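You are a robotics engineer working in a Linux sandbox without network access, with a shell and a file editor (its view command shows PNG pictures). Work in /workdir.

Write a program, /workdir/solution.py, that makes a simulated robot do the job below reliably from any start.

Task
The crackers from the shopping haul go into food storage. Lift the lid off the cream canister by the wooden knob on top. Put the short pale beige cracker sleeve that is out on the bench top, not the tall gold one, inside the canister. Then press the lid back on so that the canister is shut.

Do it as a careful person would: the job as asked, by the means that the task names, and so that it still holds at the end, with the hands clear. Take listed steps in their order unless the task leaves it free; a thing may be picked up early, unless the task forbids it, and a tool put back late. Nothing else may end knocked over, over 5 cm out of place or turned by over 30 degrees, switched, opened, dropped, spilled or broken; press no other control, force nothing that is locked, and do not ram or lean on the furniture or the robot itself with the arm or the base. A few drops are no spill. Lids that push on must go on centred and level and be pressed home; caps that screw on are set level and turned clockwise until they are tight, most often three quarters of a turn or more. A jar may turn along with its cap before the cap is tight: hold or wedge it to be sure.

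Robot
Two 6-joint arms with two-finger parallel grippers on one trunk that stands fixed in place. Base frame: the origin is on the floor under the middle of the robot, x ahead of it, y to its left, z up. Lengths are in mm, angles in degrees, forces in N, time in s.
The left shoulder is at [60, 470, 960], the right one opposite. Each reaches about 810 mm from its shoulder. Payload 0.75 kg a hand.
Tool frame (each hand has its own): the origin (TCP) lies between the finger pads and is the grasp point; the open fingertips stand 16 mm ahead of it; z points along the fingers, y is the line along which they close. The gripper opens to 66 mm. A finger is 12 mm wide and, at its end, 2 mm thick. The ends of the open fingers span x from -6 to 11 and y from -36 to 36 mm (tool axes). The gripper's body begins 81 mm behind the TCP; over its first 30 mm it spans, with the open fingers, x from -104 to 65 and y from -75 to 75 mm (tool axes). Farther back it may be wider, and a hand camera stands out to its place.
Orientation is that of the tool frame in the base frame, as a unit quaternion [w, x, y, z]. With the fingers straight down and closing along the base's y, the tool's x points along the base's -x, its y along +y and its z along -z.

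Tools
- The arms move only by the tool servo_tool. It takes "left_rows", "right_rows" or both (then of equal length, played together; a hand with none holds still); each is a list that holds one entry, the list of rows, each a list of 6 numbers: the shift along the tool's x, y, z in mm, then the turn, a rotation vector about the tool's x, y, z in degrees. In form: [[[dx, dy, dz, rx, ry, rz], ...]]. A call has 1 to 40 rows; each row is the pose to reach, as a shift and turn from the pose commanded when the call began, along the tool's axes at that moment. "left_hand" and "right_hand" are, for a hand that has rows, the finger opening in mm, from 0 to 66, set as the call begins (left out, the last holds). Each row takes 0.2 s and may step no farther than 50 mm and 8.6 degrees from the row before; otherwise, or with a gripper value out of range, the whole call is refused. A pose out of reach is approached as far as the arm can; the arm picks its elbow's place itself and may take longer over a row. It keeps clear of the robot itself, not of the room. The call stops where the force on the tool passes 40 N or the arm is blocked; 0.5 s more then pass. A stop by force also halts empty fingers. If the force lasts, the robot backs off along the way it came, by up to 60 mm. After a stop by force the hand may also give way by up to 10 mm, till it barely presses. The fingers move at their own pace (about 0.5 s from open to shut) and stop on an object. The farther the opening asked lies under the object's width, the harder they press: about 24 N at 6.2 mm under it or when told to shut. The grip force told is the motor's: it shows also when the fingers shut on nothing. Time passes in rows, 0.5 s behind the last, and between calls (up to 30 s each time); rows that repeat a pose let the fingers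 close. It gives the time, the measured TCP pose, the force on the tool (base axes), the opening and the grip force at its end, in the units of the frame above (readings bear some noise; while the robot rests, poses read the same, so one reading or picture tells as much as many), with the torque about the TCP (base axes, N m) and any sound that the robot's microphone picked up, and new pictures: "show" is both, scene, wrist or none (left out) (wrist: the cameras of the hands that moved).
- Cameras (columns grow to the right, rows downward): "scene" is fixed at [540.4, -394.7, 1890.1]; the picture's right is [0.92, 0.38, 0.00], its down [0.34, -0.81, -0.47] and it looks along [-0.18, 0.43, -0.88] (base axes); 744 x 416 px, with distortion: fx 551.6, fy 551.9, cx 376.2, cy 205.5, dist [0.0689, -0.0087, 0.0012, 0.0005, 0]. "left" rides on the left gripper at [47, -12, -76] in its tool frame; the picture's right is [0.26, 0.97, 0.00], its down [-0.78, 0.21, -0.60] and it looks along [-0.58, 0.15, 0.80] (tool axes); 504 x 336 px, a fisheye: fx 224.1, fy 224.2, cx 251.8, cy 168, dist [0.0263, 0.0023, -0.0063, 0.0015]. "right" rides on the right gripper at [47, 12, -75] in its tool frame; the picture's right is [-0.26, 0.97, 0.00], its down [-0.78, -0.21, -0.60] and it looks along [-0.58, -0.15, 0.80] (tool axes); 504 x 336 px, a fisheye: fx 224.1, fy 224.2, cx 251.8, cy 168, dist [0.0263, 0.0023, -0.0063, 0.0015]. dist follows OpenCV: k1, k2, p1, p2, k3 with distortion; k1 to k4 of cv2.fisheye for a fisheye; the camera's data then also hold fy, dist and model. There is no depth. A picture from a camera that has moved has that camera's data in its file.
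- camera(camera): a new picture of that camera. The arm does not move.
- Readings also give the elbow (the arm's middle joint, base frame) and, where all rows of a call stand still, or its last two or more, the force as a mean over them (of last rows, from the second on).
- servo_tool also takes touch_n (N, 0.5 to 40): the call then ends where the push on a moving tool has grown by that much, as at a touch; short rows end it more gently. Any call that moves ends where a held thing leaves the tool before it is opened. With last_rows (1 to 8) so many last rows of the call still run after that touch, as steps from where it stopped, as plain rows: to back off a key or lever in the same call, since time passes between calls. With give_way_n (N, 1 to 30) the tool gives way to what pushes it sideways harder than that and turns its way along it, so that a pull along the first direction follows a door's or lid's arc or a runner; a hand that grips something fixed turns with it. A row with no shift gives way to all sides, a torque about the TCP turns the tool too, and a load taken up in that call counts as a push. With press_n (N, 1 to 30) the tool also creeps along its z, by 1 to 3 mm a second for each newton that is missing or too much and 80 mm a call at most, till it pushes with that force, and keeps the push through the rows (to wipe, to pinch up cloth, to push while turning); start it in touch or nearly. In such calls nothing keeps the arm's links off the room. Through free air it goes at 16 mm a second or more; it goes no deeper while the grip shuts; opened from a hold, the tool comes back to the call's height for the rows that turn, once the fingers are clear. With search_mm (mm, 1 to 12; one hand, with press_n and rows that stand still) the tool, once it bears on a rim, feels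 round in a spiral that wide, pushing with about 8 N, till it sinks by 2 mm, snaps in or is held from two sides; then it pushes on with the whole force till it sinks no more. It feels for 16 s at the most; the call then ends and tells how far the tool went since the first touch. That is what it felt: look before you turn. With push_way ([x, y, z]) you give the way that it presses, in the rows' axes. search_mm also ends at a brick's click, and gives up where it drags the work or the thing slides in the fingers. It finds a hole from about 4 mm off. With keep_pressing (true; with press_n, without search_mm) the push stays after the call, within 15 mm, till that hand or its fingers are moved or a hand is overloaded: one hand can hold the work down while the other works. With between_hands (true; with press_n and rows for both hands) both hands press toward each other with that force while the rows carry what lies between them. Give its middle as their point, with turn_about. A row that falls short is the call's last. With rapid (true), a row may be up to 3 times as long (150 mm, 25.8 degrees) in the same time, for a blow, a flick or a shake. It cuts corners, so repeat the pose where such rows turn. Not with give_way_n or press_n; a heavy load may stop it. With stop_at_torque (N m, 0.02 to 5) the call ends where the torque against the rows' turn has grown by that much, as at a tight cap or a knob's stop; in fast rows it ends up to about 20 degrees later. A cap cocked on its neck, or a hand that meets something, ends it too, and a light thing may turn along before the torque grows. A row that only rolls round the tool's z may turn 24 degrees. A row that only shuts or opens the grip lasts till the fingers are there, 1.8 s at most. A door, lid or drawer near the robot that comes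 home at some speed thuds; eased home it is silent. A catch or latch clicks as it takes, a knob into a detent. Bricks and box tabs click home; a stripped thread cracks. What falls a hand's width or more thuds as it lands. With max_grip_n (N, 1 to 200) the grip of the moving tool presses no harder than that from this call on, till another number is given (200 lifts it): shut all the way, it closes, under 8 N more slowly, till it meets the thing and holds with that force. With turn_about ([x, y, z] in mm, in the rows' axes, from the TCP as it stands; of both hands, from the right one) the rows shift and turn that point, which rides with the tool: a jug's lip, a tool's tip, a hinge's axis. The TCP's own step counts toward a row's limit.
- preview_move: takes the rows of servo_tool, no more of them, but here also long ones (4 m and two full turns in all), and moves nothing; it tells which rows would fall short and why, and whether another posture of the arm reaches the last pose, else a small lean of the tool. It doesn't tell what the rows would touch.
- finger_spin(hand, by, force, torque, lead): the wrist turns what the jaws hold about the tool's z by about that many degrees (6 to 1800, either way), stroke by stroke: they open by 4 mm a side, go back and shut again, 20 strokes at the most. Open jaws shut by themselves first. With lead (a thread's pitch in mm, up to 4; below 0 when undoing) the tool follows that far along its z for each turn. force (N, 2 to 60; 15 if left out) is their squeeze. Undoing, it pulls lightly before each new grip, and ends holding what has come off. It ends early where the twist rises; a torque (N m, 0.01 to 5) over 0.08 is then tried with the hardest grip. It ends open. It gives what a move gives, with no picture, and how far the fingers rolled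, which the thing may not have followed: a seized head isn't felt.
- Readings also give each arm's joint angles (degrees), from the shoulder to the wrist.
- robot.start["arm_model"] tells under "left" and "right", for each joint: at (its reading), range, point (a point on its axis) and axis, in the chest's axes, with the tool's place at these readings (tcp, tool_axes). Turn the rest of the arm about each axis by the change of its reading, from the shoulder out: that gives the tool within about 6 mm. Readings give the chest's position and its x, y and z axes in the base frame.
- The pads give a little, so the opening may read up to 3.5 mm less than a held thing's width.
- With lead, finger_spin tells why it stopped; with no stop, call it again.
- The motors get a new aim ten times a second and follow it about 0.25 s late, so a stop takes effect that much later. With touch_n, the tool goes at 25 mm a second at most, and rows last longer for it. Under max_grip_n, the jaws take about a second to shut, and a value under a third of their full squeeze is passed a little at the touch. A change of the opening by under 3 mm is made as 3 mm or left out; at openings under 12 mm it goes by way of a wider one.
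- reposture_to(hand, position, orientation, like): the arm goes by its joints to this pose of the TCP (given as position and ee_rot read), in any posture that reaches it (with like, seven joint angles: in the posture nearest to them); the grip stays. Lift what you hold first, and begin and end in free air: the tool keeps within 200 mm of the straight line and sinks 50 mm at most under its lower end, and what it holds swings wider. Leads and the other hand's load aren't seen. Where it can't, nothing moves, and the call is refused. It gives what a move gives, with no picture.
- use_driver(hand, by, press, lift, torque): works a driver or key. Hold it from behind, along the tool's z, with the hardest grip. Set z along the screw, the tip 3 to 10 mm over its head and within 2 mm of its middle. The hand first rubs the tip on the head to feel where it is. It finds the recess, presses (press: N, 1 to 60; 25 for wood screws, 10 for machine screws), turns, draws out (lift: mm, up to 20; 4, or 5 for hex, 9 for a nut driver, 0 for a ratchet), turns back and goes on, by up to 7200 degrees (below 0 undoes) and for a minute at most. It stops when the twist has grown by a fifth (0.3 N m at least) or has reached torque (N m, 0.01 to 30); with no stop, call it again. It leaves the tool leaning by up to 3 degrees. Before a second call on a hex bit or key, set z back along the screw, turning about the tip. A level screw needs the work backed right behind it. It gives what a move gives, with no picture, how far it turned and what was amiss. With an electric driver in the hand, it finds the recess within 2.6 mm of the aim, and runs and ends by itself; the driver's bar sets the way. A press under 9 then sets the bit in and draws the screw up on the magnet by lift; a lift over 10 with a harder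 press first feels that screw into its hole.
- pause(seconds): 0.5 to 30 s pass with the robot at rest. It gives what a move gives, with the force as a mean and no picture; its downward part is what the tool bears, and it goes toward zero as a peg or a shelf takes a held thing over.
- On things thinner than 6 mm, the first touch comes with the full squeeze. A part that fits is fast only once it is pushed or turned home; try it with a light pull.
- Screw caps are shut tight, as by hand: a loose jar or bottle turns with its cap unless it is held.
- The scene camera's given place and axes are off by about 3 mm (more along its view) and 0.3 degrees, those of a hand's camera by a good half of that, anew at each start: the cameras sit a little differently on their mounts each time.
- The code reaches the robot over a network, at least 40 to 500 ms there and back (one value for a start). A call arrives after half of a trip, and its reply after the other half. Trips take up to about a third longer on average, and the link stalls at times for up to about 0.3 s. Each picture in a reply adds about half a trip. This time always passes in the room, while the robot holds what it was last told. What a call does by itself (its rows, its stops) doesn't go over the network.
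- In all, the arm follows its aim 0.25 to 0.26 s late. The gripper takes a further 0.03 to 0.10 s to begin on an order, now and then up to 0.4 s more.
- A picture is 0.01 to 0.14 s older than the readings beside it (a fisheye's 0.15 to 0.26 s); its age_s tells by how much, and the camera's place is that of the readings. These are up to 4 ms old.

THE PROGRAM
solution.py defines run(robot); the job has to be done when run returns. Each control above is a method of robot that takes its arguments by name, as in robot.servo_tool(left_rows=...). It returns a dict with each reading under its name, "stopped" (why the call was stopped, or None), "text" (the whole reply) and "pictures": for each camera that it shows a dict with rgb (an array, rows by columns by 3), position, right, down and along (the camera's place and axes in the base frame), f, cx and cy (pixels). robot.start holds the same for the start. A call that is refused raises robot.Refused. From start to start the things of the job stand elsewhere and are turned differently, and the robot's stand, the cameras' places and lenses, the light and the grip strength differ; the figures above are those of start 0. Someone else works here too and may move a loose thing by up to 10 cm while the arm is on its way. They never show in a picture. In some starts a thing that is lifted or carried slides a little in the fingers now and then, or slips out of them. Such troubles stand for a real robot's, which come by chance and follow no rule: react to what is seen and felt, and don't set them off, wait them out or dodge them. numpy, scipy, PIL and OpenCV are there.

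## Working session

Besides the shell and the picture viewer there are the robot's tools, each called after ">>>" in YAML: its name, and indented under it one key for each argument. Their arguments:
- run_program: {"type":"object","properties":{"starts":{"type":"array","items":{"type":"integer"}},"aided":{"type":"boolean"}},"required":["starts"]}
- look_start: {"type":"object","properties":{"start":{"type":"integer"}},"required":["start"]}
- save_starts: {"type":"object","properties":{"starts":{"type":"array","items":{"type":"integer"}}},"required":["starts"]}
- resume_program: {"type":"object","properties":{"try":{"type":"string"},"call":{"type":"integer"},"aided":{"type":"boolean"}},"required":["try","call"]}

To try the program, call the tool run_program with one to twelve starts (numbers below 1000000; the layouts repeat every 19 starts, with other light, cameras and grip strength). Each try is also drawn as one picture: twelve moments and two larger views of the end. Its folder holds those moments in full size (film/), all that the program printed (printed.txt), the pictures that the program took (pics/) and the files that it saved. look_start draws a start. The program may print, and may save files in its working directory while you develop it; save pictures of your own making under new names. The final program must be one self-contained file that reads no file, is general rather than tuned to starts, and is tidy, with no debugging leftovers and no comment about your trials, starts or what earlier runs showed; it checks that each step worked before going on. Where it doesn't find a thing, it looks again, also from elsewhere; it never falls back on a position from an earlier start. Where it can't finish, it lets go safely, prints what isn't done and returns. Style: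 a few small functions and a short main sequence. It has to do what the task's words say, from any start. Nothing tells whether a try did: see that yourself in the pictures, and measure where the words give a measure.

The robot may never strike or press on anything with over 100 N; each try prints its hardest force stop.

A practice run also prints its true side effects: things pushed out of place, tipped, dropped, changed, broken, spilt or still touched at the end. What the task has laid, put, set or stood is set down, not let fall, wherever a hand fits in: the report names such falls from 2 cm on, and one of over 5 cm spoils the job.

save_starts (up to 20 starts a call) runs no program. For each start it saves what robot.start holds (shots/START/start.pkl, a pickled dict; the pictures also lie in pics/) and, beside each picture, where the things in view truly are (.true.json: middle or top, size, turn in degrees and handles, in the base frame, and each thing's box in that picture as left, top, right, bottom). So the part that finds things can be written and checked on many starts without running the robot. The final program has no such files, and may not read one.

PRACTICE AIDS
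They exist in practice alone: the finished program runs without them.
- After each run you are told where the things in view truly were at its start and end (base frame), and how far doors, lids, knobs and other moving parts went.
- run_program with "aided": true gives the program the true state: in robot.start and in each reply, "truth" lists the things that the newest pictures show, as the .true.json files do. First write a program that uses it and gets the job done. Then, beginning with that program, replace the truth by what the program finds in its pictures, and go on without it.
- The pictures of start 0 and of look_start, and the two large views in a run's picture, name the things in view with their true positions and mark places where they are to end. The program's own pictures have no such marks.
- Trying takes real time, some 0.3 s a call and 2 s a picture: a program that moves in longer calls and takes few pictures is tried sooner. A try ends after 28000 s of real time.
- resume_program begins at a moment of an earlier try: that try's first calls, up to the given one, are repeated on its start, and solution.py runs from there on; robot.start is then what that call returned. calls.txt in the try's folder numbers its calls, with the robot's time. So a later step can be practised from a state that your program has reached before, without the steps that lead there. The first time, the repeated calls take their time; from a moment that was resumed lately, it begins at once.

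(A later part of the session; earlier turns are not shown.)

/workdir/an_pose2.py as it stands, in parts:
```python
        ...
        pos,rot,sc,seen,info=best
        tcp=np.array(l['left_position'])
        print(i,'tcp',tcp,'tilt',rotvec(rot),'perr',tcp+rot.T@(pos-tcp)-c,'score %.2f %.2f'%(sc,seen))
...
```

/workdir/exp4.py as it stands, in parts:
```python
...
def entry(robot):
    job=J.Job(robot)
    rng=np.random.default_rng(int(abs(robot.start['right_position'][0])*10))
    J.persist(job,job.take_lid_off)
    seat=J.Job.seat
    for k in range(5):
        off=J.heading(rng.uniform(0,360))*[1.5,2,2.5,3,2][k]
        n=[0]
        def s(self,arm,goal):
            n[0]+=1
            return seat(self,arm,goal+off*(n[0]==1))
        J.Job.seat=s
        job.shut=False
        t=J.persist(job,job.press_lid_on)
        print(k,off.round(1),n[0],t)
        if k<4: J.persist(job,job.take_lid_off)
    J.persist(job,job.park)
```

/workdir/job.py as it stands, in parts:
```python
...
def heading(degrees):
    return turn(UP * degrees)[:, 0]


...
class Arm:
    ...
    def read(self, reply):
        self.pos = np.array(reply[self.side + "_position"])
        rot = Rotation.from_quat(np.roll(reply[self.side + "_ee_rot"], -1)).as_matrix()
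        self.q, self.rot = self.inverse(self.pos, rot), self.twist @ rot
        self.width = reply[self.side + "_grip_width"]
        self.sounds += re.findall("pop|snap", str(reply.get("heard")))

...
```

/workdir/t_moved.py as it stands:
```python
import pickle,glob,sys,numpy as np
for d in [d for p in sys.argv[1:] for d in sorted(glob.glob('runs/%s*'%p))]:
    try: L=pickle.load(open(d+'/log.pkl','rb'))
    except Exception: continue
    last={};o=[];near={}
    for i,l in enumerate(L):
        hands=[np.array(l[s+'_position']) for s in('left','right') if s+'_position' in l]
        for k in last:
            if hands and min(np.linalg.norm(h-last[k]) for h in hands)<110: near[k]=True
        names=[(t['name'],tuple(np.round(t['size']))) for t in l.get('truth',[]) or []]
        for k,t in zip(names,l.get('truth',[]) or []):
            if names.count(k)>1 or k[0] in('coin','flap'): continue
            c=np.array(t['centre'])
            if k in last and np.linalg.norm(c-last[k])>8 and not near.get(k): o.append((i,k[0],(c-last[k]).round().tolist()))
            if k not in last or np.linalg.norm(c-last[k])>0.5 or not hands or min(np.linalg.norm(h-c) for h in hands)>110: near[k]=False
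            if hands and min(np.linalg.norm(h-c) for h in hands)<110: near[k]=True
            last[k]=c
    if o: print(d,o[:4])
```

```bash
cd /workdir; sed -i "s/tuple(np.round(t\['size'\]))/tuple(np.round(np.array(t.get('size',[0]))\/30))/; s/if names.count(k)>1 or/if 'centre' not in t or names.count(k)>1 or/" t_moved.py; python t_moved.py 01 02 | cut -c1-250
```

```text
runs/011_start0 [(92, 'chicken cracker sleeve', [-7.0, 133.0, 0.0]), (126, 'chicken cracker sleeve', [-12.0, 138.0, -7.0]), (157, 'chicken cracker sleeve', [-5.0, 136.0, -1.0])]
runs/012_start0 [(80, 'chicken cracker sleeve', [-69.0, -46.0, 3.0]), (82, 'chicken cracker sleeve', [142.0, -70.0, -2.0]), (121, 'lid', [3.0, -1.0, 164.0]), (125, 'lid', [-50.0, 124.0, 1.0])]
runs/013_start1 [(70, 'chicken cracker sleeve', [0.0, -2.0, 50.0]), (75, 'chicken cracker sleeve', [53.0, -131.0, -6.0]), (109, 'lid', [3.0, -2.0, 161.0]), (113, 'lid', [22.0, 152.0, 0.0])]
runs/013_start21 [(75, 'chicken cracker sleeve', [167.0, -82.0, 4.0]), (77, 'chicken cracker sleeve', [-95.0, -23.0, 3.0]), (112, 'lid', [-1.0, 1.0, 164.0])]
runs/013_start3 [(74, 'chicken cracker sleeve', [181.0, -121.0, -4.0]), (76, 'chicken cracker sleeve', [-107.0, 3.0, 7.0]), (111, 'lid', [3.0, -4.0, 164.0]), (115, 'lid', [-51.0, 147.0, 5.0])]
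runs/013_start4 [(76, 'chicken cracker sleeve', [70.0, -128.0, 1.0]), (178, 'lid', [1.0, -10.0, 159.0]), (180, 'lid', [-141.0, 96.0, 1.0]), (182, 'lid', [97.0, 97.0, -3.0])]
runs/013_start5 [(75, 'chicken cracker sleeve', [6.0, -251.0, -2.0]), (78, 'chicken cracker sleeve', [71.0, 151.0, 9.0]), (123, 'lid', [2.0, -3.0, 163.0]), (125, 'lid', [-103.0, 89.0, 0.0])]
runs/013_start6 [(56, 'chicken cracker sleeve', [-3.0, -120.0, 3.0]), (89, 'lid', [-5.0, 9.0, 162.0]), (91, 'lid', [-89.0, 63.0, 2.0]), (93, 'lid', [97.0, 101.0, -4.0])]
runs/014_start0 [(78, 'chicken cracker sleeve', [129.0, -115.0, -1.0]), (127, 'lid', [-1.0, 0.0, 161.0]), (131, 'lid', [-23.0, 149.0, 0.0])]
runs/014_start14 [(77, 'chicken cracker sleeve', [197.0, -75.0, -2.0]), (79, 'chicken cracker sleeve', [-116.0, -33.0, -1.0]), (113, 'lid', [3.0, -10.0, 162.0]), (115, 'lid', [-99.0, 95.0, 3.0])]
runs/014_start21 [(71, 'chicken cracker sleeve', [124.0, -88.0, 6.0]), (107, 'lid', [-1.0, 1.0, 161.0]), (111, 'lid', [-51.0, 150.0, -3.0]), (157, 'lid', [-1.0, 2.0, 161.0])]
runs/014_start3 [(80, 'chicken cracker sleeve', [99.0, -57.0, 5.0]), (82, 'chicken cracker sleeve', [-33.0, -95.0, -2.0]), (117, 'lid', [0.0, 1.0, 161.0]), (121, 'lid', [-75.0, 124.0, 3.0])]
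runs/014_start34 [(80, 'chicken cracker sleeve', [-1.0, -202.0, -6.0]), (83, 'chicken cracker sleeve', [77.0, 155.0, 18.0]), (259, 'lid', [0.0, -1.0, 160.0]), (261, 'lid', [51.0, 129.0, -1.0])]
runs/014_start4 [(83, 'chicken cracker sleeve', [62.0, -112.0, 6.0]), (166, 'lid', [7.0, -7.0, 161.0]), (168, 'lid', [-27.0, 260.0, 1.0]), (171, 'lid', [77.0, -127.0, 0.0])]
runs/019_start21 [(90, 'chicken cracker sleeve', [149.0, -110.0, 10.0]), (135, 'lid', [-1.0, 2.0, 163.0]), (139, 'lid', [-76.0, 125.0, 3.0])]
runs/019_start34 [(95, 'chicken cracker sleeve', [128.0, -76.0, 1.0]), (97, 'chicken cracker sleeve', [-43.0, -78.0, -3.0]), (142, 'lid', [3.0, -3.0, 161.0]), (146, 'lid', [-76.0, 126.0, 6.0])]
runs/019_start4 [(101, 'chicken cracker sleeve', [205.0, -138.0, -8.0]), (103, 'chicken cracker sleeve', [-125.0, 60.0, 10.0]), (145, 'lid', [8.0, -7.0, 160.0]), (147, 'lid', [-101.0, 93.0, 4.0])]
runs/019_start40 [(94, 'chicken cracker sleeve', [125.0, -121.0, 11.0]), (138, 'lid', [-6.0, 4.0, 161.0]), (142, 'lid', [-76.0, 125.0, 2.0])]
runs/019_start41 [(84, 'chicken cracker sleeve', [-16.0, -187.0, 3.0]), (87, 'chicken cracker sleeve', [99.0, 148.0, -13.0]), (223, 'lid', [-2.0, -4.0, 163.0]), (225, 'lid', [81.0, 139.0, 0.0])]
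runs/019_start42 [(90, 'chicken cracker sleeve', [64.0, -105.0, 3.0]), (134, 'lid', [4.0, -14.0, 160.0]), (136, 'lid', [-85.0, 74.0, 1.0]), (138, 'lid', [75.0, 126.0, -2.0])]
runs/019_start43 [(94, 'chicken cracker sleeve', [201.0, -129.0, 0.0]), (96, 'chicken cracker sleeve', [-123.0, 2.0, 3.0]), (139, 'lid', [2.0, -3.0, 163.0]), (141, 'lid', [-100.0, 87.0, 3.0])]
runs/019_start44 [(118, 'chicken cracker sleeve', [204.0, -159.0, 0.0]), (120, 'chicken cracker sleeve', [-127.0, 11.0, 7.0]), (161, 'lid', [-4.0, 4.0, 155.0]), (163, 'lid', [-79.0, 65.0, 2.0])]
runs/021_start41 [(88, 'chicken cracker sleeve', [156.0, -123.0, 0.0]), (90, 'chicken cracker sleeve', [-78.0, 24.0, 2.0]), (130, 'lid', [0.0, -5.0, 161.0]), (134, 'lid', [-23.0, 150.0, 0.0])]
runs/021_start44 [(90, 'chicken cracker sleeve', [73.0, -111.0, 1.0]), (165, 'lid', [-3.0, 2.0, 160.0]), (167, 'lid', [-46.0, 255.0, 4.0]), (170, 'lid', [48.0, -125.0, -2.0])]
runs/021_start45 [(93, 'chicken cracker sleeve', [173.0, -58.0, 2.0]), (95, 'chicken cracker sleeve', [-98.0, -52.0, 11.0]), (136, 'lid', [2.0, -2.0, 163.0]), (140, 'lid', [-78.0, 127.0, 2.0])]
runs/021_start46 [(92, 'chicken cracker sleeve', [205.0, -106.0, 1.0]), (94, 'chicken cracker sleeve', [-127.0, 6.0, 8.0]), (137, 'lid', [-2.0, 7.0, 162.0]), (139, 'lid', [-101.0, 64.0, -1.0])]
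runs/021_start47 [(93, 'chicken cracker sleeve', [159.0, -92.0, 1.0]), (95, 'chicken cracker sleeve', [-80.0, -22.0, 7.0]), (139, 'lid', [-1.0, -2.0, 162.0]), (143, 'lid', [-76.0, 124.0, 1.0])]
runs/021_start48 [(88, 'chicken cracker sleeve', [88.0, -138.0, 0.0]), (131, 'lid', [2.0, -7.0, 161.0]), (133, 'lid', [-97.0, 93.0, 5.0]), (135, 'lid', [97.0, 101.0, -3.0])]
runs/021_start49 [(92, 'chicken cracker sleeve', [70.0, -125.0, -1.0]), (134, 'lid', [0.0, -6.0, 164.0]), (136, 'lid', [-106.0, 90.0, -2.0]), (138, 'lid', [101.0, 99.0, 1.0])]
runs/021_start50 [(93, 'chicken cracker sleeve', [194.0, -111.0, 0.0]), (95, 'chicken cracker sleeve', [-122.0, 39.0, 4.0]), (138, 'lid', [2.0, -7.0, 163.0]), (140, 'lid', [-43.0, 262.0, -2.0])]
runs/021_start51 [(94, 'chicken cracker sleeve', [168.0, -73.0, 0.0]), (96, 'chicken cracker sleeve', [-94.0, -9.0, 19.0]), (139, 'lid', [3.0, -2.0, 158.0]), (143, 'lid', [-77.0, 126.0, 1.0])]
runs/021_start52 [(136, 'lid', [0.0, -20.0, 0.0]), (172, 'lid', [0.0, -8.0, 160.0]), (174, 'lid', [-76.0, 74.0, 3.0]), (176, 'lid', [72.0, 126.0, -6.0])]
runs/021_start53 [(90, 'chicken cracker sleeve', [140.0, -122.0, -9.0]), (167, 'lid', [3.0, -5.0, 159.0]), (171, 'lid', [-74.0, 124.0, 4.0])]
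runs/021_start54 [(91, 'chicken cracker sleeve', [209.0, -139.0, -6.0]), (93, 'chicken cracker sleeve', [-110.0, 54.0, 11.0]), (153, 'lid', [1.0, -1.0, 162.0]), (155, 'lid', [-51.0, 245.0, 2.0])]
runs/022_start44 [(63, 'lid', [-4.0, 0.0, 161.0]), (65, 'lid', [-40.0, 254.0, 1.0]), (68, 'lid', [50.0, -124.0, -1.0]), (144, 'lid', [-5.0, 3.0, 160.0])]
runs/022_start49 [(63, 'lid', [2.0, -5.0, 164.0]), (65, 'lid', [-106.0, 90.0, -1.0]), (67, 'lid', [104.0, 98.0, -1.0]), (141, 'lid', [2.0, -5.0, 164.0])]
runs/022_start55 [(66, 'lid', [2.0, -3.0, 159.0]), (70, 'lid', [-77.0, 126.0, 5.0]), (164, 'lid', [4.0, -3.0, 160.0]), (168, 'lid', [-76.0, 126.0, 5.0])]
runs/022_start56 [(66, 'lid', [-2.0, -1.0, 159.0]), (70, 'lid', [25.0, 150.0, -2.0]), (150, 'lid', [-3.0, -1.0, 163.0]), (154, 'lid', [24.0, 151.0, -2.0])]
runs/023_start57 [(92, 'chicken cracker sleeve', [183.0, -68.0, -13.0]), (94, 'chicken cracker sleeve', [-98.0, -36.0, 2.0]), (173, 'lid', [2.0, -6.0, 161.0]), (177, 'lid', [-77.0, 123.0, 3.0])]
runs/023_start58 [(94, 'chicken cracker sleeve', [15.0, -238.0, 4.0]), (96, 'chicken cracker sleeve', [82.0, 152.0, 7.0]), (138, 'lid', [0.0, -3.0, 155.0]), (142, 'lid', [49.0, 150.0, -3.0])]
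runs/023_start59 [(93, 'chicken cracker sleeve', [162.0, -90.0, 5.0]), (95, 'chicken cracker sleeve', [-92.0, -20.0, 9.0]), (135, 'lid', [-5.0, 2.0, 162.0]), (139, 'lid', [-74.0, 124.0, 1.0])]
runs/023_start60 [(87, 'chicken cracker sleeve', [95.0, -108.0, 4.0]), (134, 'lid', [-1.0, -3.0, 163.0]), (138, 'lid', [-51.0, 150.0, 1.0])]
runs/023_start61 [(132, 'lid', [1.0, -9.0, 161.0]), (134, 'lid', [-82.0, 71.0, 5.0]), (136, 'lid', [76.0, 124.0, -2.0])]
runs/023_start62 [(86, 'chicken cracker sleeve', [189.0, -87.0, 0.0]), (88, 'chicken cracker sleeve', [-123.0, -2.0, 3.0]), (130, 'lid', [0.0, -1.0, 162.0]), (132, 'lid', [-100.0, 85.0, 4.0])]
runs/023_start63 [(88, 'chicken cracker sleeve', [-17.0, -2.0, 59.0]), (94, 'canister', [-54.0, -14.0, 0.0]), (132, 'lid', [-2.0, 8.0, 159.0]), (134, 'lid', [-62.0, 258.0, 2.0])]
runs/023_start64 [(95, 'chicken cracker sleeve', [147.0, -93.0, 3.0]), (139, 'lid', [-5.0, 4.0, 162.0]), (141, 'lid', [97.0, 55.0, 1.0]), (143, 'lid', [-75.0, 126.0, 1.0])]
runs/023_start65 [(89, 'chicken cracker sleeve', [3.0, -246.0, 1.0]), (92, 'chicken cracker sleeve', [57.0, 163.0, -2.0]), (133, 'lid', [-6.0, 5.0, 162.0]), (137, 'lid', [75.0, 124.0, 0.0])]
runs/023_start66 [(90, 'chicken cracker sleeve', [116.0, -122.0, 3.0]), (92, 'chicken cracker sleeve', [-120.0, 125.0, -3.0]), (125, 'chicken cracker sleeve', [116.0, -119.0, 3.0])]
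runs/023_start67 [(95, 'chicken cracker sleeve', [73.0, -113.0, -3.0]), (133, 'lid', [1.0, -6.0, 162.0]), (135, 'lid', [-103.0, 90.0, 3.0]), (137, 'lid', [101.0, 99.0, -2.0])]
runs/023_start68 [(89, 'chicken cracker sleeve', [89.0, -122.0, 2.0]), (128, 'lid', [5.0, -4.0, 163.0]), (130, 'lid', [-98.0, 82.0, -1.0]), (132, 'lid', [102.0, 100.0, 0.0])]
runs/024_start60 [(177, 'lid', [-4.0, -3.0, 163.0]), (180, 'lid', [1.0, 185.0, 1.0])]
runs/024_start63 [(98, 'chicken cracker sleeve', [60.0, -118.0, 0.0]), (142, 'lid', [-4.0, 9.0, 160.0]), (145, 'lid', [-2.0, 171.0, 2.0])]
runs/024_start66 [(105, 'chicken cracker sleeve', [76.0, -111.0, 6.0]), (149, 'lid', [-2.0, -2.0, 162.0]), (152, 'lid', [-1.0, 180.0, -2.0])]
runs/024_start69 [(100, 'chicken cracker sleeve', [77.0, -86.0, 4.0]), (223, 'lid', [4.0, -8.0, 163.0]), (226, 'lid', [-20.0, 179.0, -10.0])]
runs/024_start70 [(178, 'lid', [17.0, -18.0, 0.0]), (212, 'lid', [5.0, -7.0, 157.0]), (215, 'lid', [-9.0, 199.0, 7.0])]
runs/024_start71 [(98, 'chicken cracker sleeve', [80.0, -85.0, -1.0]), (142, 'lid', [2.0, -7.0, 160.0]), (145, 'lid', [-6.0, 194.0, 3.0])]
runs/025_start72 [(102, 'chicken cracker sleeve', [75.0, -93.0, 1.0]), (145, 'lid', [6.0, -5.0, 161.0]), (148, 'lid', [-4.0, 189.0, -1.0])]
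runs/025_start73 [(100, 'chicken cracker sleeve', [83.0, -89.0, -10.0]), (145, 'lid', [1.0, -6.0, 163.0]), (148, 'lid', [8.0, 183.0, -3.0])]
runs/025_start74 [(102, 'chicken cracker sleeve', [78.0, -151.0, -1.0]), (147, 'lid', [1.0, 0.0, 161.0]), (150, 'lid', [4.0, 180.0, 4.0])]
runs/025_start75 [(98, 'chicken cracker sleeve', [83.0, -105.0, -1.0]), (144, 'lid', [-1.0, -2.0, 163.0]), (147, 'lid', [2.0, 185.0, -3.0])]
runs/025_start76 [(105, 'chicken cracker sleeve', [88.0, -74.0, -7.0]), (149, 'lid', [1.0, -6.0, 158.0]), (152, 'lid', [2.0, 190.0, 5.0])]
runs/025_start77 [(107, 'chicken cracker sleeve', [78.0, -110.0, -4.0]), (150, 'lid', [-1.0, -2.0, 160.0]), (153, 'lid', [2.0, 184.0, 4.0])]
runs/025_start78 [(99, 'chicken cracker sleeve', [75.0, -111.0, -2.0]), (141, 'lid', [-2.0, 0.0, 163.0]), (144, 'lid', [4.0, 184.0, -3.0])]
runs/025_start79 [(101, 'chicken cracker sleeve', [79.0, -133.0, 2.0]), (146, 'lid', [1.0, -7.0, 164.0]), (149, 'lid', [-4.0, 182.0, -1.0])]
runs/025_start80 [(99, 'chicken cracker sleeve', [79.0, -85.0, 5.0]), (143, 'lid', [3.0, -11.0, 162.0]), (146, 'lid', [-4.0, 193.0, 1.0])]
runs/025_start81 [(98, 'chicken cracker sleeve', [82.0, -86.0, 1.0]), (141, 'lid', [0.0, -11.0, 163.0]), (144, 'lid', [-4.0, 192.0, 0.0])]
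runs/025_start82 [(103, 'chicken cracker sleeve', [82.0, -111.0, -8.0]), (149, 'lid', [-3.0, 3.0, 162.0]), (152, 'lid', [2.0, 168.0, 0.0])]
runs/025_start83 [(107, 'chicken cracker sleeve', [71.0, -117.0, 0.0]), (152, 'lid', [17.0, -9.0, 0.0]), (188, 'lid', [-1.0, 2.0, 161.0]), (191, 'lid', [-22.0, 193.0, 3.0])]
```

```bash
cd /workdir; cp job.py job_v5.py; cat t_plan.py; time python t_plan.py 1 24 2>&1 | tail -26 | cut -c1-200
```

```text
import pickle,time,sys
from job import *
np.set_printoptions(precision=0,suppress=True,linewidth=200)
class R: pass
LAY={0:(501,-45),1:(401,-45),3:(551,-95),4:(401,-95),5:(451,-95),6:(401,-145)}
class Done(Exception): pass
def trial(i,move=None):
    s=pickle.load(open(f'shots/{i}/start.pkl','rb'));r=R();r.start=s
    j=Job(r);j.views=[View(s['pictures']['scene'])];C=np.array([*LAY[i],860.])
    j.things={LID:Thing(SEATED_LID,C+UP*SEATED),CANISTER:Thing(CANISTER,C),SLEEVE:Thing(SLEEVE,C+[-20,200,0]),TALL:Thing(TALL,C+[-10,370,0])}
    j.row=C[0]-7;o=[];t0=time.time()
    if move:
        k,d=move
        for sh in ([LID,CANISTER] if k is CANISTER else [k]): j.things[sh].pos=j.things[sh].pos+d
    def show(p): o.append('%s %s az%.0f l%d+%d sw%d m%.0f %s'%(p.arm.side[0],p.thing.shape.name[:3],p.azimuth%360,p.lean,p.tip,p.swing,p.margin,(p.goal-C)[:2]))
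    j.survey=lambda *a:[j.things[x] for x in a]
    def shift(p): show(p);j.things[p.thing.shape]=Thing(LID if p.thing.shape==LID else SLEEVE,p.goal,turn(UP*p.swing)@p.thing.rot)
    def stow(p): show(p);j.things[SLEEVE]=Thing(STOWED,p.goal)
    j.shift,j.stow=shift,stow
    try:
        j.take_lid_off()
        for _ in range(4):
            if j.put_sleeve_in(): break
        p=best(replace(g,goal=j.things[CANISTER].pos+UP*SEATED).rate(shifting_route,j.others(LID,CANISTER)) for g in lid_grips(j.arms,j.things[LID]))
        show(p) if p else o.append('!! no lid plan')
    except Setback as e: o.append('!! '+str(e))
    print(i,move and (move[0].name[:3],move[1][:2]) or '',' | '.join(o),'%.0fs'%(time.time()-t0),flush=True)
if len(sys.argv)<2:
    for i in LAY: trial(i)
else:
    rng=np.random.default_rng(int(sys.argv[1]))
    for n in range(int(sys.argv[2])):
        trial(int(rng.choice(list(LAY))),([CANISTER,SLEEVE,SLEEVE,TALL][rng.integers(4)],rng.uniform(50,100)*heading(rng.uniform(0,360))))
3 ('sho', array([60., 77.])) r lid az59 l40+0 sw0 m22 [   0. -185.] | !! there is no way to bring the sleeve to the canister 3s
5 ('tal', array([-58.,  30.])) r lid az66 l32+0 sw0 m22 [   0. -185.] | l sho az0 l30+0 sw0 m22 [-80.  92.] | r sho az0 l30+22 sw0 m22 [0. 0.] | r lid az4 l32+0 sw0 m22 [0. 0.] 6s
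1 ('tal', array([-67., -22.])) r lid az73 l32+0 sw0 m22 [   0. -185.] | l sho az0 l30+0 sw15 m22 [-80. 106.] | r sho az15 l30+22 sw0 m22 [0. 0.] | r lid az13 l32+0 sw0 m22 [0. 0.] 5s
0 ('can', array([-85., -21.])) r lid az71 l32+0 sw0 m22 [ -56. -166.] | l sho az0 l30+0 sw30 m22 [-80. 162.] | r sho az30 l52+22 sw0 m17 [-85. -21.] | r lid az12 l32+0 sw0 m22 [-85. -21.] 3s
5 ('sho', array([-29.,  84.])) r lid az66 l32+0 sw0 m22 [   0. -185.] | l sho az0 l44+0 sw0 m21 [-80.  90.] | r sho az0 l30+22 sw0 m22 [0. 0.] | r lid az4 l32+0 sw0 m22 [0. 0.] 6s
0 ('sho', array([-47.,  32.])) r lid az66 l40+0 sw0 m22 [ -14. -165.] | l sho az0 l30+0 sw30 m22 [-80. 127.] | r sho az30 l44+22 sw0 m22 [0. 0.] | r lid az71 l40+0 sw0 m22 [0. 0.] 4s
6 ('can', array([  0., -63.])) r lid az60 l32+0 sw0 m22 [ -56. -268.] | r sho az90 l37+12 sw0 m22 [  0. -63.] | r lid az349 l32+0 sw0 m22 [  0. -63.] 0s
0 ('sho', array([74., -9.])) r lid az66 l40+0 sw0 m22 [ -14. -165.] | l sho az0 l37+0 sw30 m22 [-80. 107.] | r sho az30 l37+22 sw0 m20 [0. 0.] | r lid az71 l40+0 sw0 m22 [0. 0.] 3s
5 ('tal', array([-83., -22.])) r lid az66 l32+0 sw0 m22 [   0. -185.] | l sho az0 l30+0 sw0 m22 [-80.  92.] | r sho az0 l30+22 sw0 m22 [0. 0.] | r lid az4 l32+0 sw0 m22 [0. 0.] 6s
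6 ('sho', array([ 57., -11.])) r lid az66 l32+0 sw0 m22 [ -56. -145.] | l sho az0 l44+0 sw0 m22 [-80.  90.] | r sho az0 l30+0 sw0 m22 [0. 0.] | r lid az10 l32+0 sw0 m22 [0. 0.] 9s
3 ('sho', array([-40., -39.])) r lid az59 l40+0 sw0 m22 [   0. -185.] | l sho az0 l44+0 sw0 m16 [-80.  89.] | r sho az0 l44+22 sw0 m22 [0. 0.] | r lid az61 l40+0 sw0 m22 [0. 0.] 4s
3 ('tal', array([ 70., -40.])) r lid az59 l40+0 sw0 m22 [   0. -185.] | l sho az0 l44+0 sw0 m22 [-80.  97.] | r sho az0 l44+22 sw0 m21 [0. 0.] | r lid az61 l40+0 sw0 m22 [0. 0.] 3s
3 ('can', array([-74.,  19.])) r lid az65 l32+0 sw0 m22 [ -56. -166.] | l sho az0 l37+0 sw30 m19 [-80. 186.] | l sho az300 l52+12 sw0 m17 [-74.  19.] | r lid az66 l32+0 sw0 m22 [-74.  19.] 2s
3 ('can', array([ 49., -66.])) r lid az8 l40+0 sw0 m22 [ -28. -191.] | l sho az0 l37+0 sw-30 m22 [-80.  76.] | r sho az60 l44+12 sw0 m22 [ 49. -66.] | r lid az44 l40+0 sw0 m22 [ 49. -66.] 7s
1 ('sho', array([ 34., -53.])) r lid az73 l32+0 sw0 m22 [   0. -185.] | l sho az270 l30+0 sw15 m22 [-80. 106.] | r sho az15 l30+22 sw0 m22 [0. 0.] | r lid az13 l32+0 sw0 m22 [0. 0.] 5s
4 ('sho', array([  1., -76.])) r lid az70 l32+0 sw0 m22 [   0. -185.] | l sho az270 l30+0 sw0 m22 [-80.  88.] | r sho az0 l30+22 sw0 m22 [0. 0.] | r lid az7 l32+0 sw0 m22 [0. 0.] 7s
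0 ('can', array([-37., -83.])) r lid az62 l32+0 sw0 m22 [ -42. -268.] | l sho az0 l37+0 sw15 m22 [-80.  72.] | r sho az15 l37+22 sw0 m22 [-37. -83.] | r lid az359 l32+0 sw0 m22 [-37. -83.] 5s
5 ('tal', array([ 19., -56.])) r lid az66 l32+0 sw0 m22 [   0. -185.] | l sho az0 l44+0 sw0 m22 [-80.  92.] | r sho az0 l30+22 sw0 m22 [0. 0.] | r lid az4 l32+0 sw0 m22 [0. 0.] 6s
3 ('can', array([ 33., -43.])) r lid az54 l40+0 sw0 m22 [  42. -228.] | l sho az0 l37+0 sw-30 m22 [-80.  77.] | r sho az60 l37+12 sw0 m18 [ 33. -43.] | r lid az55 l40+0 sw0 m22 [ 33. -43.] 6s
5 ('tal', array([-92.,  16.])) r lid az66 l32+0 sw0 m22 [   0. -185.] | l sho az0 l30+0 sw0 m22 [-80.  92.] | r sho az0 l30+22 sw0 m22 [0. 0.] | r lid az4 l32+0 sw0 m22 [0. 0.] 6s
4 ('sho', array([-31., -40.])) r lid az70 l32+0 sw0 m22 [   0. -185.] | l sho az0 l30+0 sw0 m22 [-80. 103.] | r sho az0 l30+22 sw0 m22 [0. 0.] | r lid az7 l32+0 sw0 m22 [0. 0.] 8s
1 ('sho', array([-18.,  90.])) r lid az73 l32+0 sw0 m22 [   0. -185.] | l sho az0 l44+0 sw15 m9 [-80. 105.] | r sho az15 l30+22 sw0 m22 [0. 0.] | r lid az13 l32+0 sw0 m22 [0. 0.] 4s
3 ('can', array([ 28., -77.])) r lid az52 l40+0 sw0 m22 [  42. -262.] | l sho az0 l37+0 sw-30 m22 [-80.  66.] | r sho az60 l37+12 sw0 m22 [ 28. -77.] | r lid az52 l40+0 sw0 m22 [ 28. -77.] 6s
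6 ('tal', array([-57.,   6.])) r lid az66 l32+0 sw0 m22 [ -56. -145.] | l sho az0 l30+0 sw0 m22 [-80. 112.] | r sho az0 l30+12 sw0 m22 [0. 0.] | r lid az10 l32+0 sw0 m22 [0. 0.] 9s
real	2m6.768s
user	2m6.509s
sys	0m0.223s
```

```bash
cd /workdir; cat > fake.py <<'E'
import numpy as np,job as J,devrun
from dataclasses import replace
def entry(robot):
    rng=np.random.default_rng(int(abs(robot.start['right_position'][0]*100+robot.start['left_position'][1]*10)))
    done=set()
    def off(): return rng.uniform(25,100)*J.heading(rng.uniform(0,360))
    pick,gauge=J.Job.pick,J.Job.gauge
    def p(job,plan):
        k=(id(plan.thing.shape),job.relayed,plan.arm.side,plan.depth)
        if k not in done:
            done.add(k);d=off();print('FAKE',plan.thing.shape.name,d.round());plan.thing=replace(plan.thing,pos=plan.thing.pos+d)
        return pick(job,plan)
    def g(job,plan,h):
        if h not in done:
            done.add(h);d=off();print('FAKE canister',d.round());c=job.things[J.CANISTER];job.things[J.CANISTER]=replace(c,pos=c.pos+d)
        return gauge(job,plan,h)
    J.Job.pick,J.Job.gauge=p,g
    J.run(robot)
def run(robot): devrun.run(robot,entry)
E
cat > solution.py <<'E'
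import sys
sys.path.insert(0,'/workdir')
from fake import run
E
```

```text
(no output)
```

>>> run_program:
  starts: [57,58,61,62,63,60]
  aided: true

```text
start 57: the program ran to its end; ended at 572 s after 210 calls; force stops 0; side effects: none; picture: runs/026_start57/film.png
truly, at the start (base frame, mm): canister middle [501.0, -45.0, 927.0], turned -90.0 degrees; chicken cracker sleeve middle [481.0, 155.0, 920.0], turned -90.0 degrees; lid middle [501.0, -45.0, 1003.0], turned -90.0 degrees; butter cracker sleeve middle [491.0, 325.0, 959.0], turned -90.0 degrees
truly, at the end (base frame, mm): canister middle [500.0, -45.0, 927.0], turned -90.0 degrees; butter cracker sleeve middle [491.0, 325.0, 959.0], turned -90.0 degrees; lid middle [500.0, -45.0, 1003.0], turned -90.0 degrees
truly, parts that move: clip turns from 0 (shut) to 100 (open) degrees: 0 at the start, 0 to 0 on the way, 0 at the end; bench scale tare button slides from 0 (shut) to 2 (open) mm: -0 at the start, -0 to -0 on the way, -0 at the end; ink pad lid turns from 0 (shut) to 180 (open) degrees: -0 at the start, -0 to -0 on the way, -0 at the end; print key slides from 0 (shut) to 3 (open) mm: -0 at the start, -0 to -0 on the way, -0 at the end; right bench cupboard door turns from 0 (shut) to 108 (open) degrees: 0 at the start, 0 to 0 on the way, 0 at the end; cash key slides from 0 (shut) to 3 (open) mm: -0 at the start, -0 to -0 on the way, -0 at the end; total key slides from 0 (shut) to 3 (open) mm: -0 at the start, -0 to -0 on the way, -0 at the end; no sale key slides from 0 (shut) to 3 (open) mm: -0 at the start, -0 to -0 on the way, -0 at the end
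FAKE lid [ 2. 37.  0.]
Starting over: the lid has moved
FAKE short sleeve [ 83. -28.   0.]
Starting over: the short sleeve has moved
FAKE canister [ 36. -91.   0.]
FAKE short sleeve [-65. -50.   0.]
Starting over: the short sleeve has moved
FAKE canister [ 68. -50.   0.]
FAKE lid [18. 28.  0.]

start 58: the program ran to its end; ended at 657 s after 224 calls; force stops 0; side effects: none; picture: runs/026_start58/film.png
truly, at the start (base frame, mm): canister middle [401.0, -45.0, 927.0], turned -90.0 degrees; chicken cracker sleeve middle [381.0, 155.0, 920.0], turned -90.0 degrees; lid middle [401.0, -45.0, 1003.0], turned -90.0 degrees; butter cracker sleeve middle [391.0, 325.0, 959.0], turned -90.0 degrees; large food tub lid middle [620.0, -410.0, 936.0], turned -87.0 degrees; large food tub middle [620.0, -410.0, 899.0], turned -87.0 degrees; clip middle [612.0, -265.0, 928.0], turned to 0.0 degrees (shut 0.0, open 100.0); ink pad lid middle [583.0, 175.0, 876.0], turned to -0.0 degrees (shut 0.0, open 180.0)
truly, at the end (base frame, mm): canister middle [404.0, -46.0, 927.0], turned -90.0 degrees; butter cracker sleeve middle [391.0, 325.0, 959.0], turned -90.0 degrees; lid middle [404.0, -46.0, 1003.0], turned -94.0 degrees; large food tub lid middle [620.0, -410.0, 936.0], turned -87.0 degrees; coin middle [570.0, 290.0, 861.0], turned 60.0 degrees; clip middle [612.0, -265.0, 928.0], turned to 0.0 degrees (shut 0.0, open 100.0)
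truly, parts that move: clip turns from 0 (shut) to 100 (open) degrees: 0 at the start, 0 to 0 on the way, 0 at the end; ink pad lid turns from 0 (shut) to 180 (open) degrees: -0 at the start, -0 to -0 on the way, -0 at the end; bench scale tare button slides from 0 (shut) to 2 (open) mm: -0 at the start, -0 to -0 on the way, -0 at the end; print key slides from 0 (shut) to 3 (open) mm: -0 at the start, -0 to -0 on the way, -0 at the end; cash key slides from 0 (shut) to 3 (open) mm: -0 at the start, -0 to -0 on the way, -0 at the end; total key slides from 0 (shut) to 3 (open) mm: -0 at the start, -0 to -0 on the way, -0 at the end; no sale key slides from 0 (shut) to 3 (open) mm: -0 at the start, -0 to -0 on the way, -0 at the end
FAKE lid [-21. -64.   0.]
Starting over: the lid has moved
FAKE short sleeve [-11.  64.   0.]
Starting over: the short sleeve has moved
FAKE canister [ 7. 75.  0.]
FAKE short sleeve [ 68. -49.   0.]
Starting over: the short sleeve has moved
FAKE canister [66. 23.  0.]
FAKE lid [-34.  68.   0.]
Starting over: the lid has moved
Starting over: the right arm was stopped in row 16 (right hand): the held thing left the tool; the commanded pose is now the measured one

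start 61: the program ran to its end; ended at 543 s after 207 calls; force stops 0; side effects: none; picture: runs/026_start61/film.png
truly, at the start (base frame, mm): canister middle [401.0, -95.0, 927.0], turned -90.0 degrees; chicken cracker sleeve middle [381.0, 105.0, 920.0], turned -90.0 degrees; lid middle [401.0, -95.0, 1003.0], turned -90.0 degrees; butter cracker sleeve middle [391.0, 275.0, 959.0], turned -90.0 degrees; flap middle [578.0, 706.0, 1072.0], turned to -0.0 degrees (shut 0.0, open 170.0); butter cracker box middle [578.0, 706.0, 966.0], turned 84.0 degrees; flap middle [668.0, 677.0, 1050.0], turned to -0.0 degrees (shut 0.0, open 170.0); cash drawer middle [417.0, 470.0, 749.0], slid to 0.0 (shut 0.0, open 270.0); bench scale tare button middle [564.0, -255.0, 879.0], slid to -0.0 (shut 0.0, open 2.0)
truly, at the end (base frame, mm): canister middle [401.0, -94.0, 927.0], turned -91.0 degrees; butter cracker sleeve middle [391.0, 275.0, 959.0], turned -90.0 degrees; lid middle [401.0, -94.0, 1003.0], turned -90.0 degrees; clip middle [612.0, -315.0, 928.0], turned to 0.0 degrees (shut 0.0, open 100.0); large food tub lid middle [620.0, -460.0, 936.0], turned -87.0 degrees; bench scale tare button middle [564.0, -255.0, 879.0], slid to -0.0 (shut 0.0, open 2.0)
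truly, parts that move: flap turns from 0 (shut) to 170 (open) degrees: -0 at the start, -0 to -0 on the way, -0 at the end; flap turns from 0 (shut) to 170 (open) degrees: -0 at the start, -0 to -0 on the way, -0 at the end; cash drawer slides from 0 (shut) to 270 (open) mm: 0 at the start, 0 to 0 on the way, 0 at the end; bench scale tare button slides from 0 (shut) to 2 (open) mm: -0 at the start, -0 to -0 on the way, -0 at the end; flap turns from 0 (shut) to 170 (open) degrees: -0 at the start, -0 to -0 on the way, -0 at the end; clip turns from 0 (shut) to 100 (open) degrees: 0 at the start, 0 to 0 on the way, 0 at the end; ink pad lid turns from 0 (shut) to 180 (open) degrees: -0 at the start, -0 to -0 on the way, -0 at the end; print key slides from 0 (shut) to 3 (open) mm: -0 at the start, -0 to -0 on the way, -0 at the end
FAKE lid [-10.  86.   0.]
Starting over: the lid has moved
FAKE short sleeve [-76.  33.   0.]
Starting over: the short sleeve has moved
FAKE canister [-16.  43.   0.]
FAKE short sleeve [32. 26.  0.]
Starting over: the short sleeve has moved
FAKE canister [29. 11.  0.]
FAKE lid [-15.  35.   0.]

start 62: the program ran to its end; ended at 520 s after 210 calls; force stops 0; side effects: none; picture: runs/026_start62/film.png
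truly, at the start (base frame, mm): canister middle [451.0, -95.0, 927.0], turned -90.0 degrees; chicken cracker sleeve middle [431.0, 105.0, 920.0], turned -90.0 degrees; lid middle [451.0, -95.0, 1003.0], turned -90.0 degrees; butter cracker sleeve middle [441.0, 275.0, 959.0], turned -90.0 degrees; flap middle [628.0, 706.0, 1072.0], turned to -0.0 degrees (shut 0.0, open 170.0)
truly, at the end (base frame, mm): canister middle [453.0, -92.0, 927.0], turned -90.0 degrees; butter cracker sleeve middle [441.0, 275.0, 959.0], turned -90.0 degrees; lid middle [453.0, -92.0, 1003.0], turned -90.0 degrees
truly, parts that move: flap turns from 0 (shut) to 170 (open) degrees: -0 at the start, -0 to -0 on the way, -0 at the end; bench scale tare button slides from 0 (shut) to 2 (open) mm: -0 at the start, -0 to -0 on the way, -0 at the end; clip turns from 0 (shut) to 100 (open) degrees: 0 at the start, 0 to 0 on the way, 0 at the end; ink pad lid turns from 0 (shut) to 180 (open) degrees: -0 at the start, -0 to -0 on the way, -0 at the end; print key slides from 0 (shut) to 3 (open) mm: -0 at the start, -0 to -0 on the way, -0 at the end; right bench cupboard door turns from 0 (shut) to 108 (open) degrees: 0 at the start, 0 to 0 on the way, 0 at the end; cash key slides from 0 (shut) to 3 (open) mm: -0 at the start, -0 to -0 on the way, -0 at the end; total key slides from 0 (shut) to 3 (open) mm: -0 at the start, -0 to -0 on the way, -0 at the end
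FAKE lid [-18. -20.   0.]
FAKE short sleeve [78. 13.  0.]
Starting over: the short sleeve has moved
FAKE canister [44. 22.  0.]
FAKE short sleeve [28. 63.  0.]
Starting over: a place is out of the right arm's reach
FAKE canister [-22.  11.   0.]
FAKE lid [-22. -61.   0.]
Starting over: the lid has moved

start 63: the program ran to its end; ended at 518 s after 196 calls; force stops 0; side effects: none; picture: runs/026_start63/film.png
truly, at the start (base frame, mm): canister middle [401.0, -145.0, 927.0], turned -90.0 degrees; chicken cracker sleeve middle [381.0, 55.0, 920.0], turned -90.0 degrees; lid middle [401.0, -145.0, 1003.0], turned -90.0 degrees; butter cracker sleeve middle [391.0, 225.0, 959.0], turned -90.0 degrees; flap middle [578.0, 656.0, 1072.0], turned to -0.0 degrees (shut 0.0, open 170.0); butter cracker box middle [578.0, 656.0, 966.0], turned 84.0 degrees; flap middle [668.0, 627.0, 1050.0], turned to -0.0 degrees (shut 0.0, open 170.0); cash drawer middle [417.0, 420.0, 749.0], slid to 0.0 (shut 0.0, open 270.0)
truly, at the end (base frame, mm): canister middle [403.0, -149.0, 927.0], turned -89.0 degrees; butter cracker sleeve middle [391.0, 225.0, 959.0], turned -90.0 degrees; lid middle [403.0, -149.0, 1003.0], turned -90.0 degrees; clip middle [612.0, -365.0, 928.0], turned to 0.0 degrees (shut 0.0, open 100.0); flap middle [578.0, 656.0, 1072.0], turned to -0.0 degrees (shut 0.0, open 170.0); bench scale tare button middle [564.0, -305.0, 879.0], slid to -0.0 (shut 0.0, open 2.0); large food tub lid middle [620.0, -510.0, 936.0], turned -87.0 degrees
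truly, parts that move: flap turns from 0 (shut) to 170 (open) degrees: -0 at the start, -0 to -0 on the way, -0 at the end; flap turns from 0 (shut) to 170 (open) degrees: -0 at the start, -0 to -0 on the way, -0 at the end; cash drawer slides from 0 (shut) to 270 (open) mm: 0 at the start, 0 to 0 on the way, 0 at the end; flap turns from 0 (shut) to 170 (open) degrees: -0 at the start, -0 to -0 on the way, -0 at the end; bench scale tare button slides from 0 (shut) to 2 (open) mm: -0 at the start, -0 to -0 on the way, -0 at the end; clip turns from 0 (shut) to 100 (open) degrees: 0 at the start, 0 to 0 on the way, 0 at the end; ink pad lid turns from 0 (shut) to 180 (open) degrees: -0 at the start, -0 to -0 on the way, -0 at the end; print key slides from 0 (shut) to 3 (open) mm: -0 at the start, -0 to -0 on the way, -0 at the end
FAKE lid [99. 13.  0.]
Starting over: the lid is not where it was
FAKE short sleeve [ 21. -15.   0.]
Starting over: the short sleeve has moved
FAKE canister [56. 25.  0.]
FAKE short sleeve [ 3. 65.  0.]
Starting over: the short sleeve has moved
FAKE canister [ 77. -52.   0.]
FAKE lid [-48.  40.   0.]
Starting over: the lid has moved

start 60: the program ran to its end; ended at 606 s after 211 calls; force stops 0; side effects: none; picture: runs/026_start60/film.png
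truly, at the start (base frame, mm): canister middle [551.0, -95.0, 927.0], turned -90.0 degrees; chicken cracker sleeve middle [531.0, 105.0, 920.0], turned -90.0 degrees; lid middle [551.0, -95.0, 1003.0], turned -90.0 degrees; butter cracker sleeve middle [541.0, 275.0, 959.0], turned -90.0 degrees
truly, at the end (base frame, mm): canister middle [545.0, -92.0, 927.0], turned -90.0 degrees; butter cracker sleeve middle [541.0, 275.0, 959.0], turned -90.0 degrees; lid middle [545.0, -92.0, 1003.0], turned -91.0 degrees
truly, parts that move: bench scale tare button slides from 0 (shut) to 2 (open) mm: -0 at the start, -0 to -0 on the way, -0 at the end; clip turns from 0 (shut) to 100 (open) degrees: 0 at the start, 0 to 0 on the way, 0 at the end; ink pad lid turns from 0 (shut) to 180 (open) degrees: -0 at the start, -0 to -0 on the way, -0 at the end; print key slides from 0 (shut) to 3 (open) mm: -0 at the start, -0 to -0 on the way, -0 at the end; right bench cupboard door turns from 0 (shut) to 108 (open) degrees: 0 at the start, 0 to 0 on the way, 0 at the end; cash key slides from 0 (shut) to 3 (open) mm: -0 at the start, -0 to -0 on the way, -0 at the end; total key slides from 0 (shut) to 3 (open) mm: -0 at the start, -0 to -0 on the way, -0 at the end; no sale key slides from 0 (shut) to 3 (open) mm: -0 at the start, -0 to -0 on the way, -0 at the end
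FAKE lid [83. 12.  0.]
Starting over: the lid has moved
FAKE short sleeve [-56. -69.   0.]
Starting over: the short sleeve has moved
FAKE canister [87. 37.  0.]
FAKE short sleeve [-35. -44.   0.]
Starting over: the short sleeve has moved
FAKE canister [37. 63.  0.]
FAKE lid [-16.  22.   0.]
```

```bash
cd /workdir; cat > t_slip.py <<'E'
import pickle,glob,sys,numpy as np,re
for d in [d for p in sys.argv[1:] for d in sorted(glob.glob('runs/%s*'%p))]:
    try: T=open(d+'/dev.txt').read()
    except Exception: continue
    for m in re.finditer(r'(\d+) SETBACK (.*(?:left the tool|slipped|not in the fingers).*)',T):
        L=pickle.load(open(d+'/log.pkl','rb'));i=int(m[1]);a,b=L[i-1],L[i];s='right' if 'right_rows' in b['args'] else 'left'
        n=len(b['args'].get(s+'_rows',[[]])[0])
        print(d[5:],i,'t %.0f'%b['t'],s,'rows',n,re.findall(r'row \d+',m[2]),'rise %.0f'%(b[s+'_position'][2]-a[s+'_position'][2]),'w',a[s+'_grip_width'],b[s+'_grip_width'],'F',a[s+'_finger_force'],b.get('heard'),re.findall(r'lid \d\S+',m[2]))
E
python t_slip.py 019 02
```

```text
Traceback (most recent call last):
  File "/workdir/t_slip.py", line 8, in <module>
    print(d[5:],i,'t %.0f'%b['t'],s,'rows',n,re.findall(r'row \d+',m[2]),'rise %.0f'%(b[s+'_position'][2]-a[s+'_position'][2]),'w',a[s+'_grip_width'],b[s+'_grip_width'],'F',a[s+'_finger_force'],b.get('heard'),re.findall(r'lid \d\S+',m[2]))
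                                                                                                          ~^^^^^^^^^^^^^^^
KeyError: 'right_position'
```

```bash
cd /workdir; sed -i "s/a,b=L\[i-1\],L\[i\];/b=L[i];a=[x for x in L[:i] if 'right_position' in x][-1];/" t_slip.py; python t_slip.py 019 02 2>&1 | cut -c1-200
```

```text
019_start41 126 t 344 right rows 6 [] rise 0 w 65.9 0.0 F 0.0 None ['lid 524,-321,882/0']
019_start41 157 t 427 right rows 6 [] rise 1 w 65.9 11.7 F 0.0 None ['lid 509,-339,882/0']
019_start41 186 t 509 right rows 6 [] rise -0 w 65.9 0.0 F 0.1 None ['lid 479,-382,882/0']
021_start44 132 t 325 right rows 26 ['row 10'] rise 55 w 19.6 0.0 F 31.2 None ['lid 405,-318,882/0']
021_start52 136 t 346 right rows 25 ['row 24'] rise 163 w 19.7 0.0 F 26.3 thud ['lid 448,-290,882/0']
021_start53 134 t 367 right rows 24 ['row 15'] rise 108 w 20.1 0.0 F 23.3 None ['lid 551,-276,882/0']
022_start49 315 t 878 right rows 25 ['row 8'] rise 44 w 19.6 0.0 F 32.6 None ['lid 411,-347,882/0']
022_start49 442 t 1213 right rows 25 ['row 7'] rise 39 w 19.9 0.0 F 32.4 None ['lid 403,-343,882/0']
022_start49 475 t 1301 right rows 25 ['row 9'] rise 54 w 19.9 0.0 F 33.1 None ['lid 406,-345,882/0']
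022_start49 507 t 1388 right rows 25 ['row 21'] rise 140 w 19.9 0.0 F 33.0 thud ['lid 407,-371,882/0']
023_start57 136 t 379 right rows 26 ['row 15'] rise 92 w 20.0 0.0 F 21.8 None ['lid 501,-223,882/0']
024_start70 145 t 392 right rows 24 ['row 8'] rise 55 w 19.8 0.0 F 33.0 None ['lid 495,-223,882/0']
024_start70 178 t 483 right rows 24 ['row 16'] rise 117 w 20.1 0.0 F 32.2 None ['lid 508,-239,882/0']
025_start83 152 t 421 right rows 24 ['row 21'] rise 150 w 20.2 0.0 F 25.1 thud ['lid 522,-238,882/0']
026_start58 170 t 527 right rows 25 ['row 16'] rise 111 w 20.0 0.0 F 21.5 None ['lid 408,-227,882/0']
```

```bash
cd /workdir; awk 'length>120{print NR": "length}' job.py | wc -l; which black ruff pyflakes flake8 pylint 2>/dev/null; python -m pyflakes job.py 2>&1 | head -3; python - <<'E'
import ast
t=ast.parse(open('/workdir/job.py').read())
f=[(n.end_lineno-n.lineno+1,n.name) for n in ast.walk(t) if isinstance(n,ast.FunctionDef)]
print(len(f),sorted(f,reverse=True)[:12])
E
```

```text
17
python3.13: No module named pyflakes
93 [(22, 'pick'), (20, 'seat'), (19, 'guesses'), (19, 'follow'), (18, 'stow'), (18, 'sort_out'), (18, 'fit_lid'), (18, 'fit'), (17, 'edges'), (15, 'survey'), (15, 'margin'), (14, 'wrapped')]
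```

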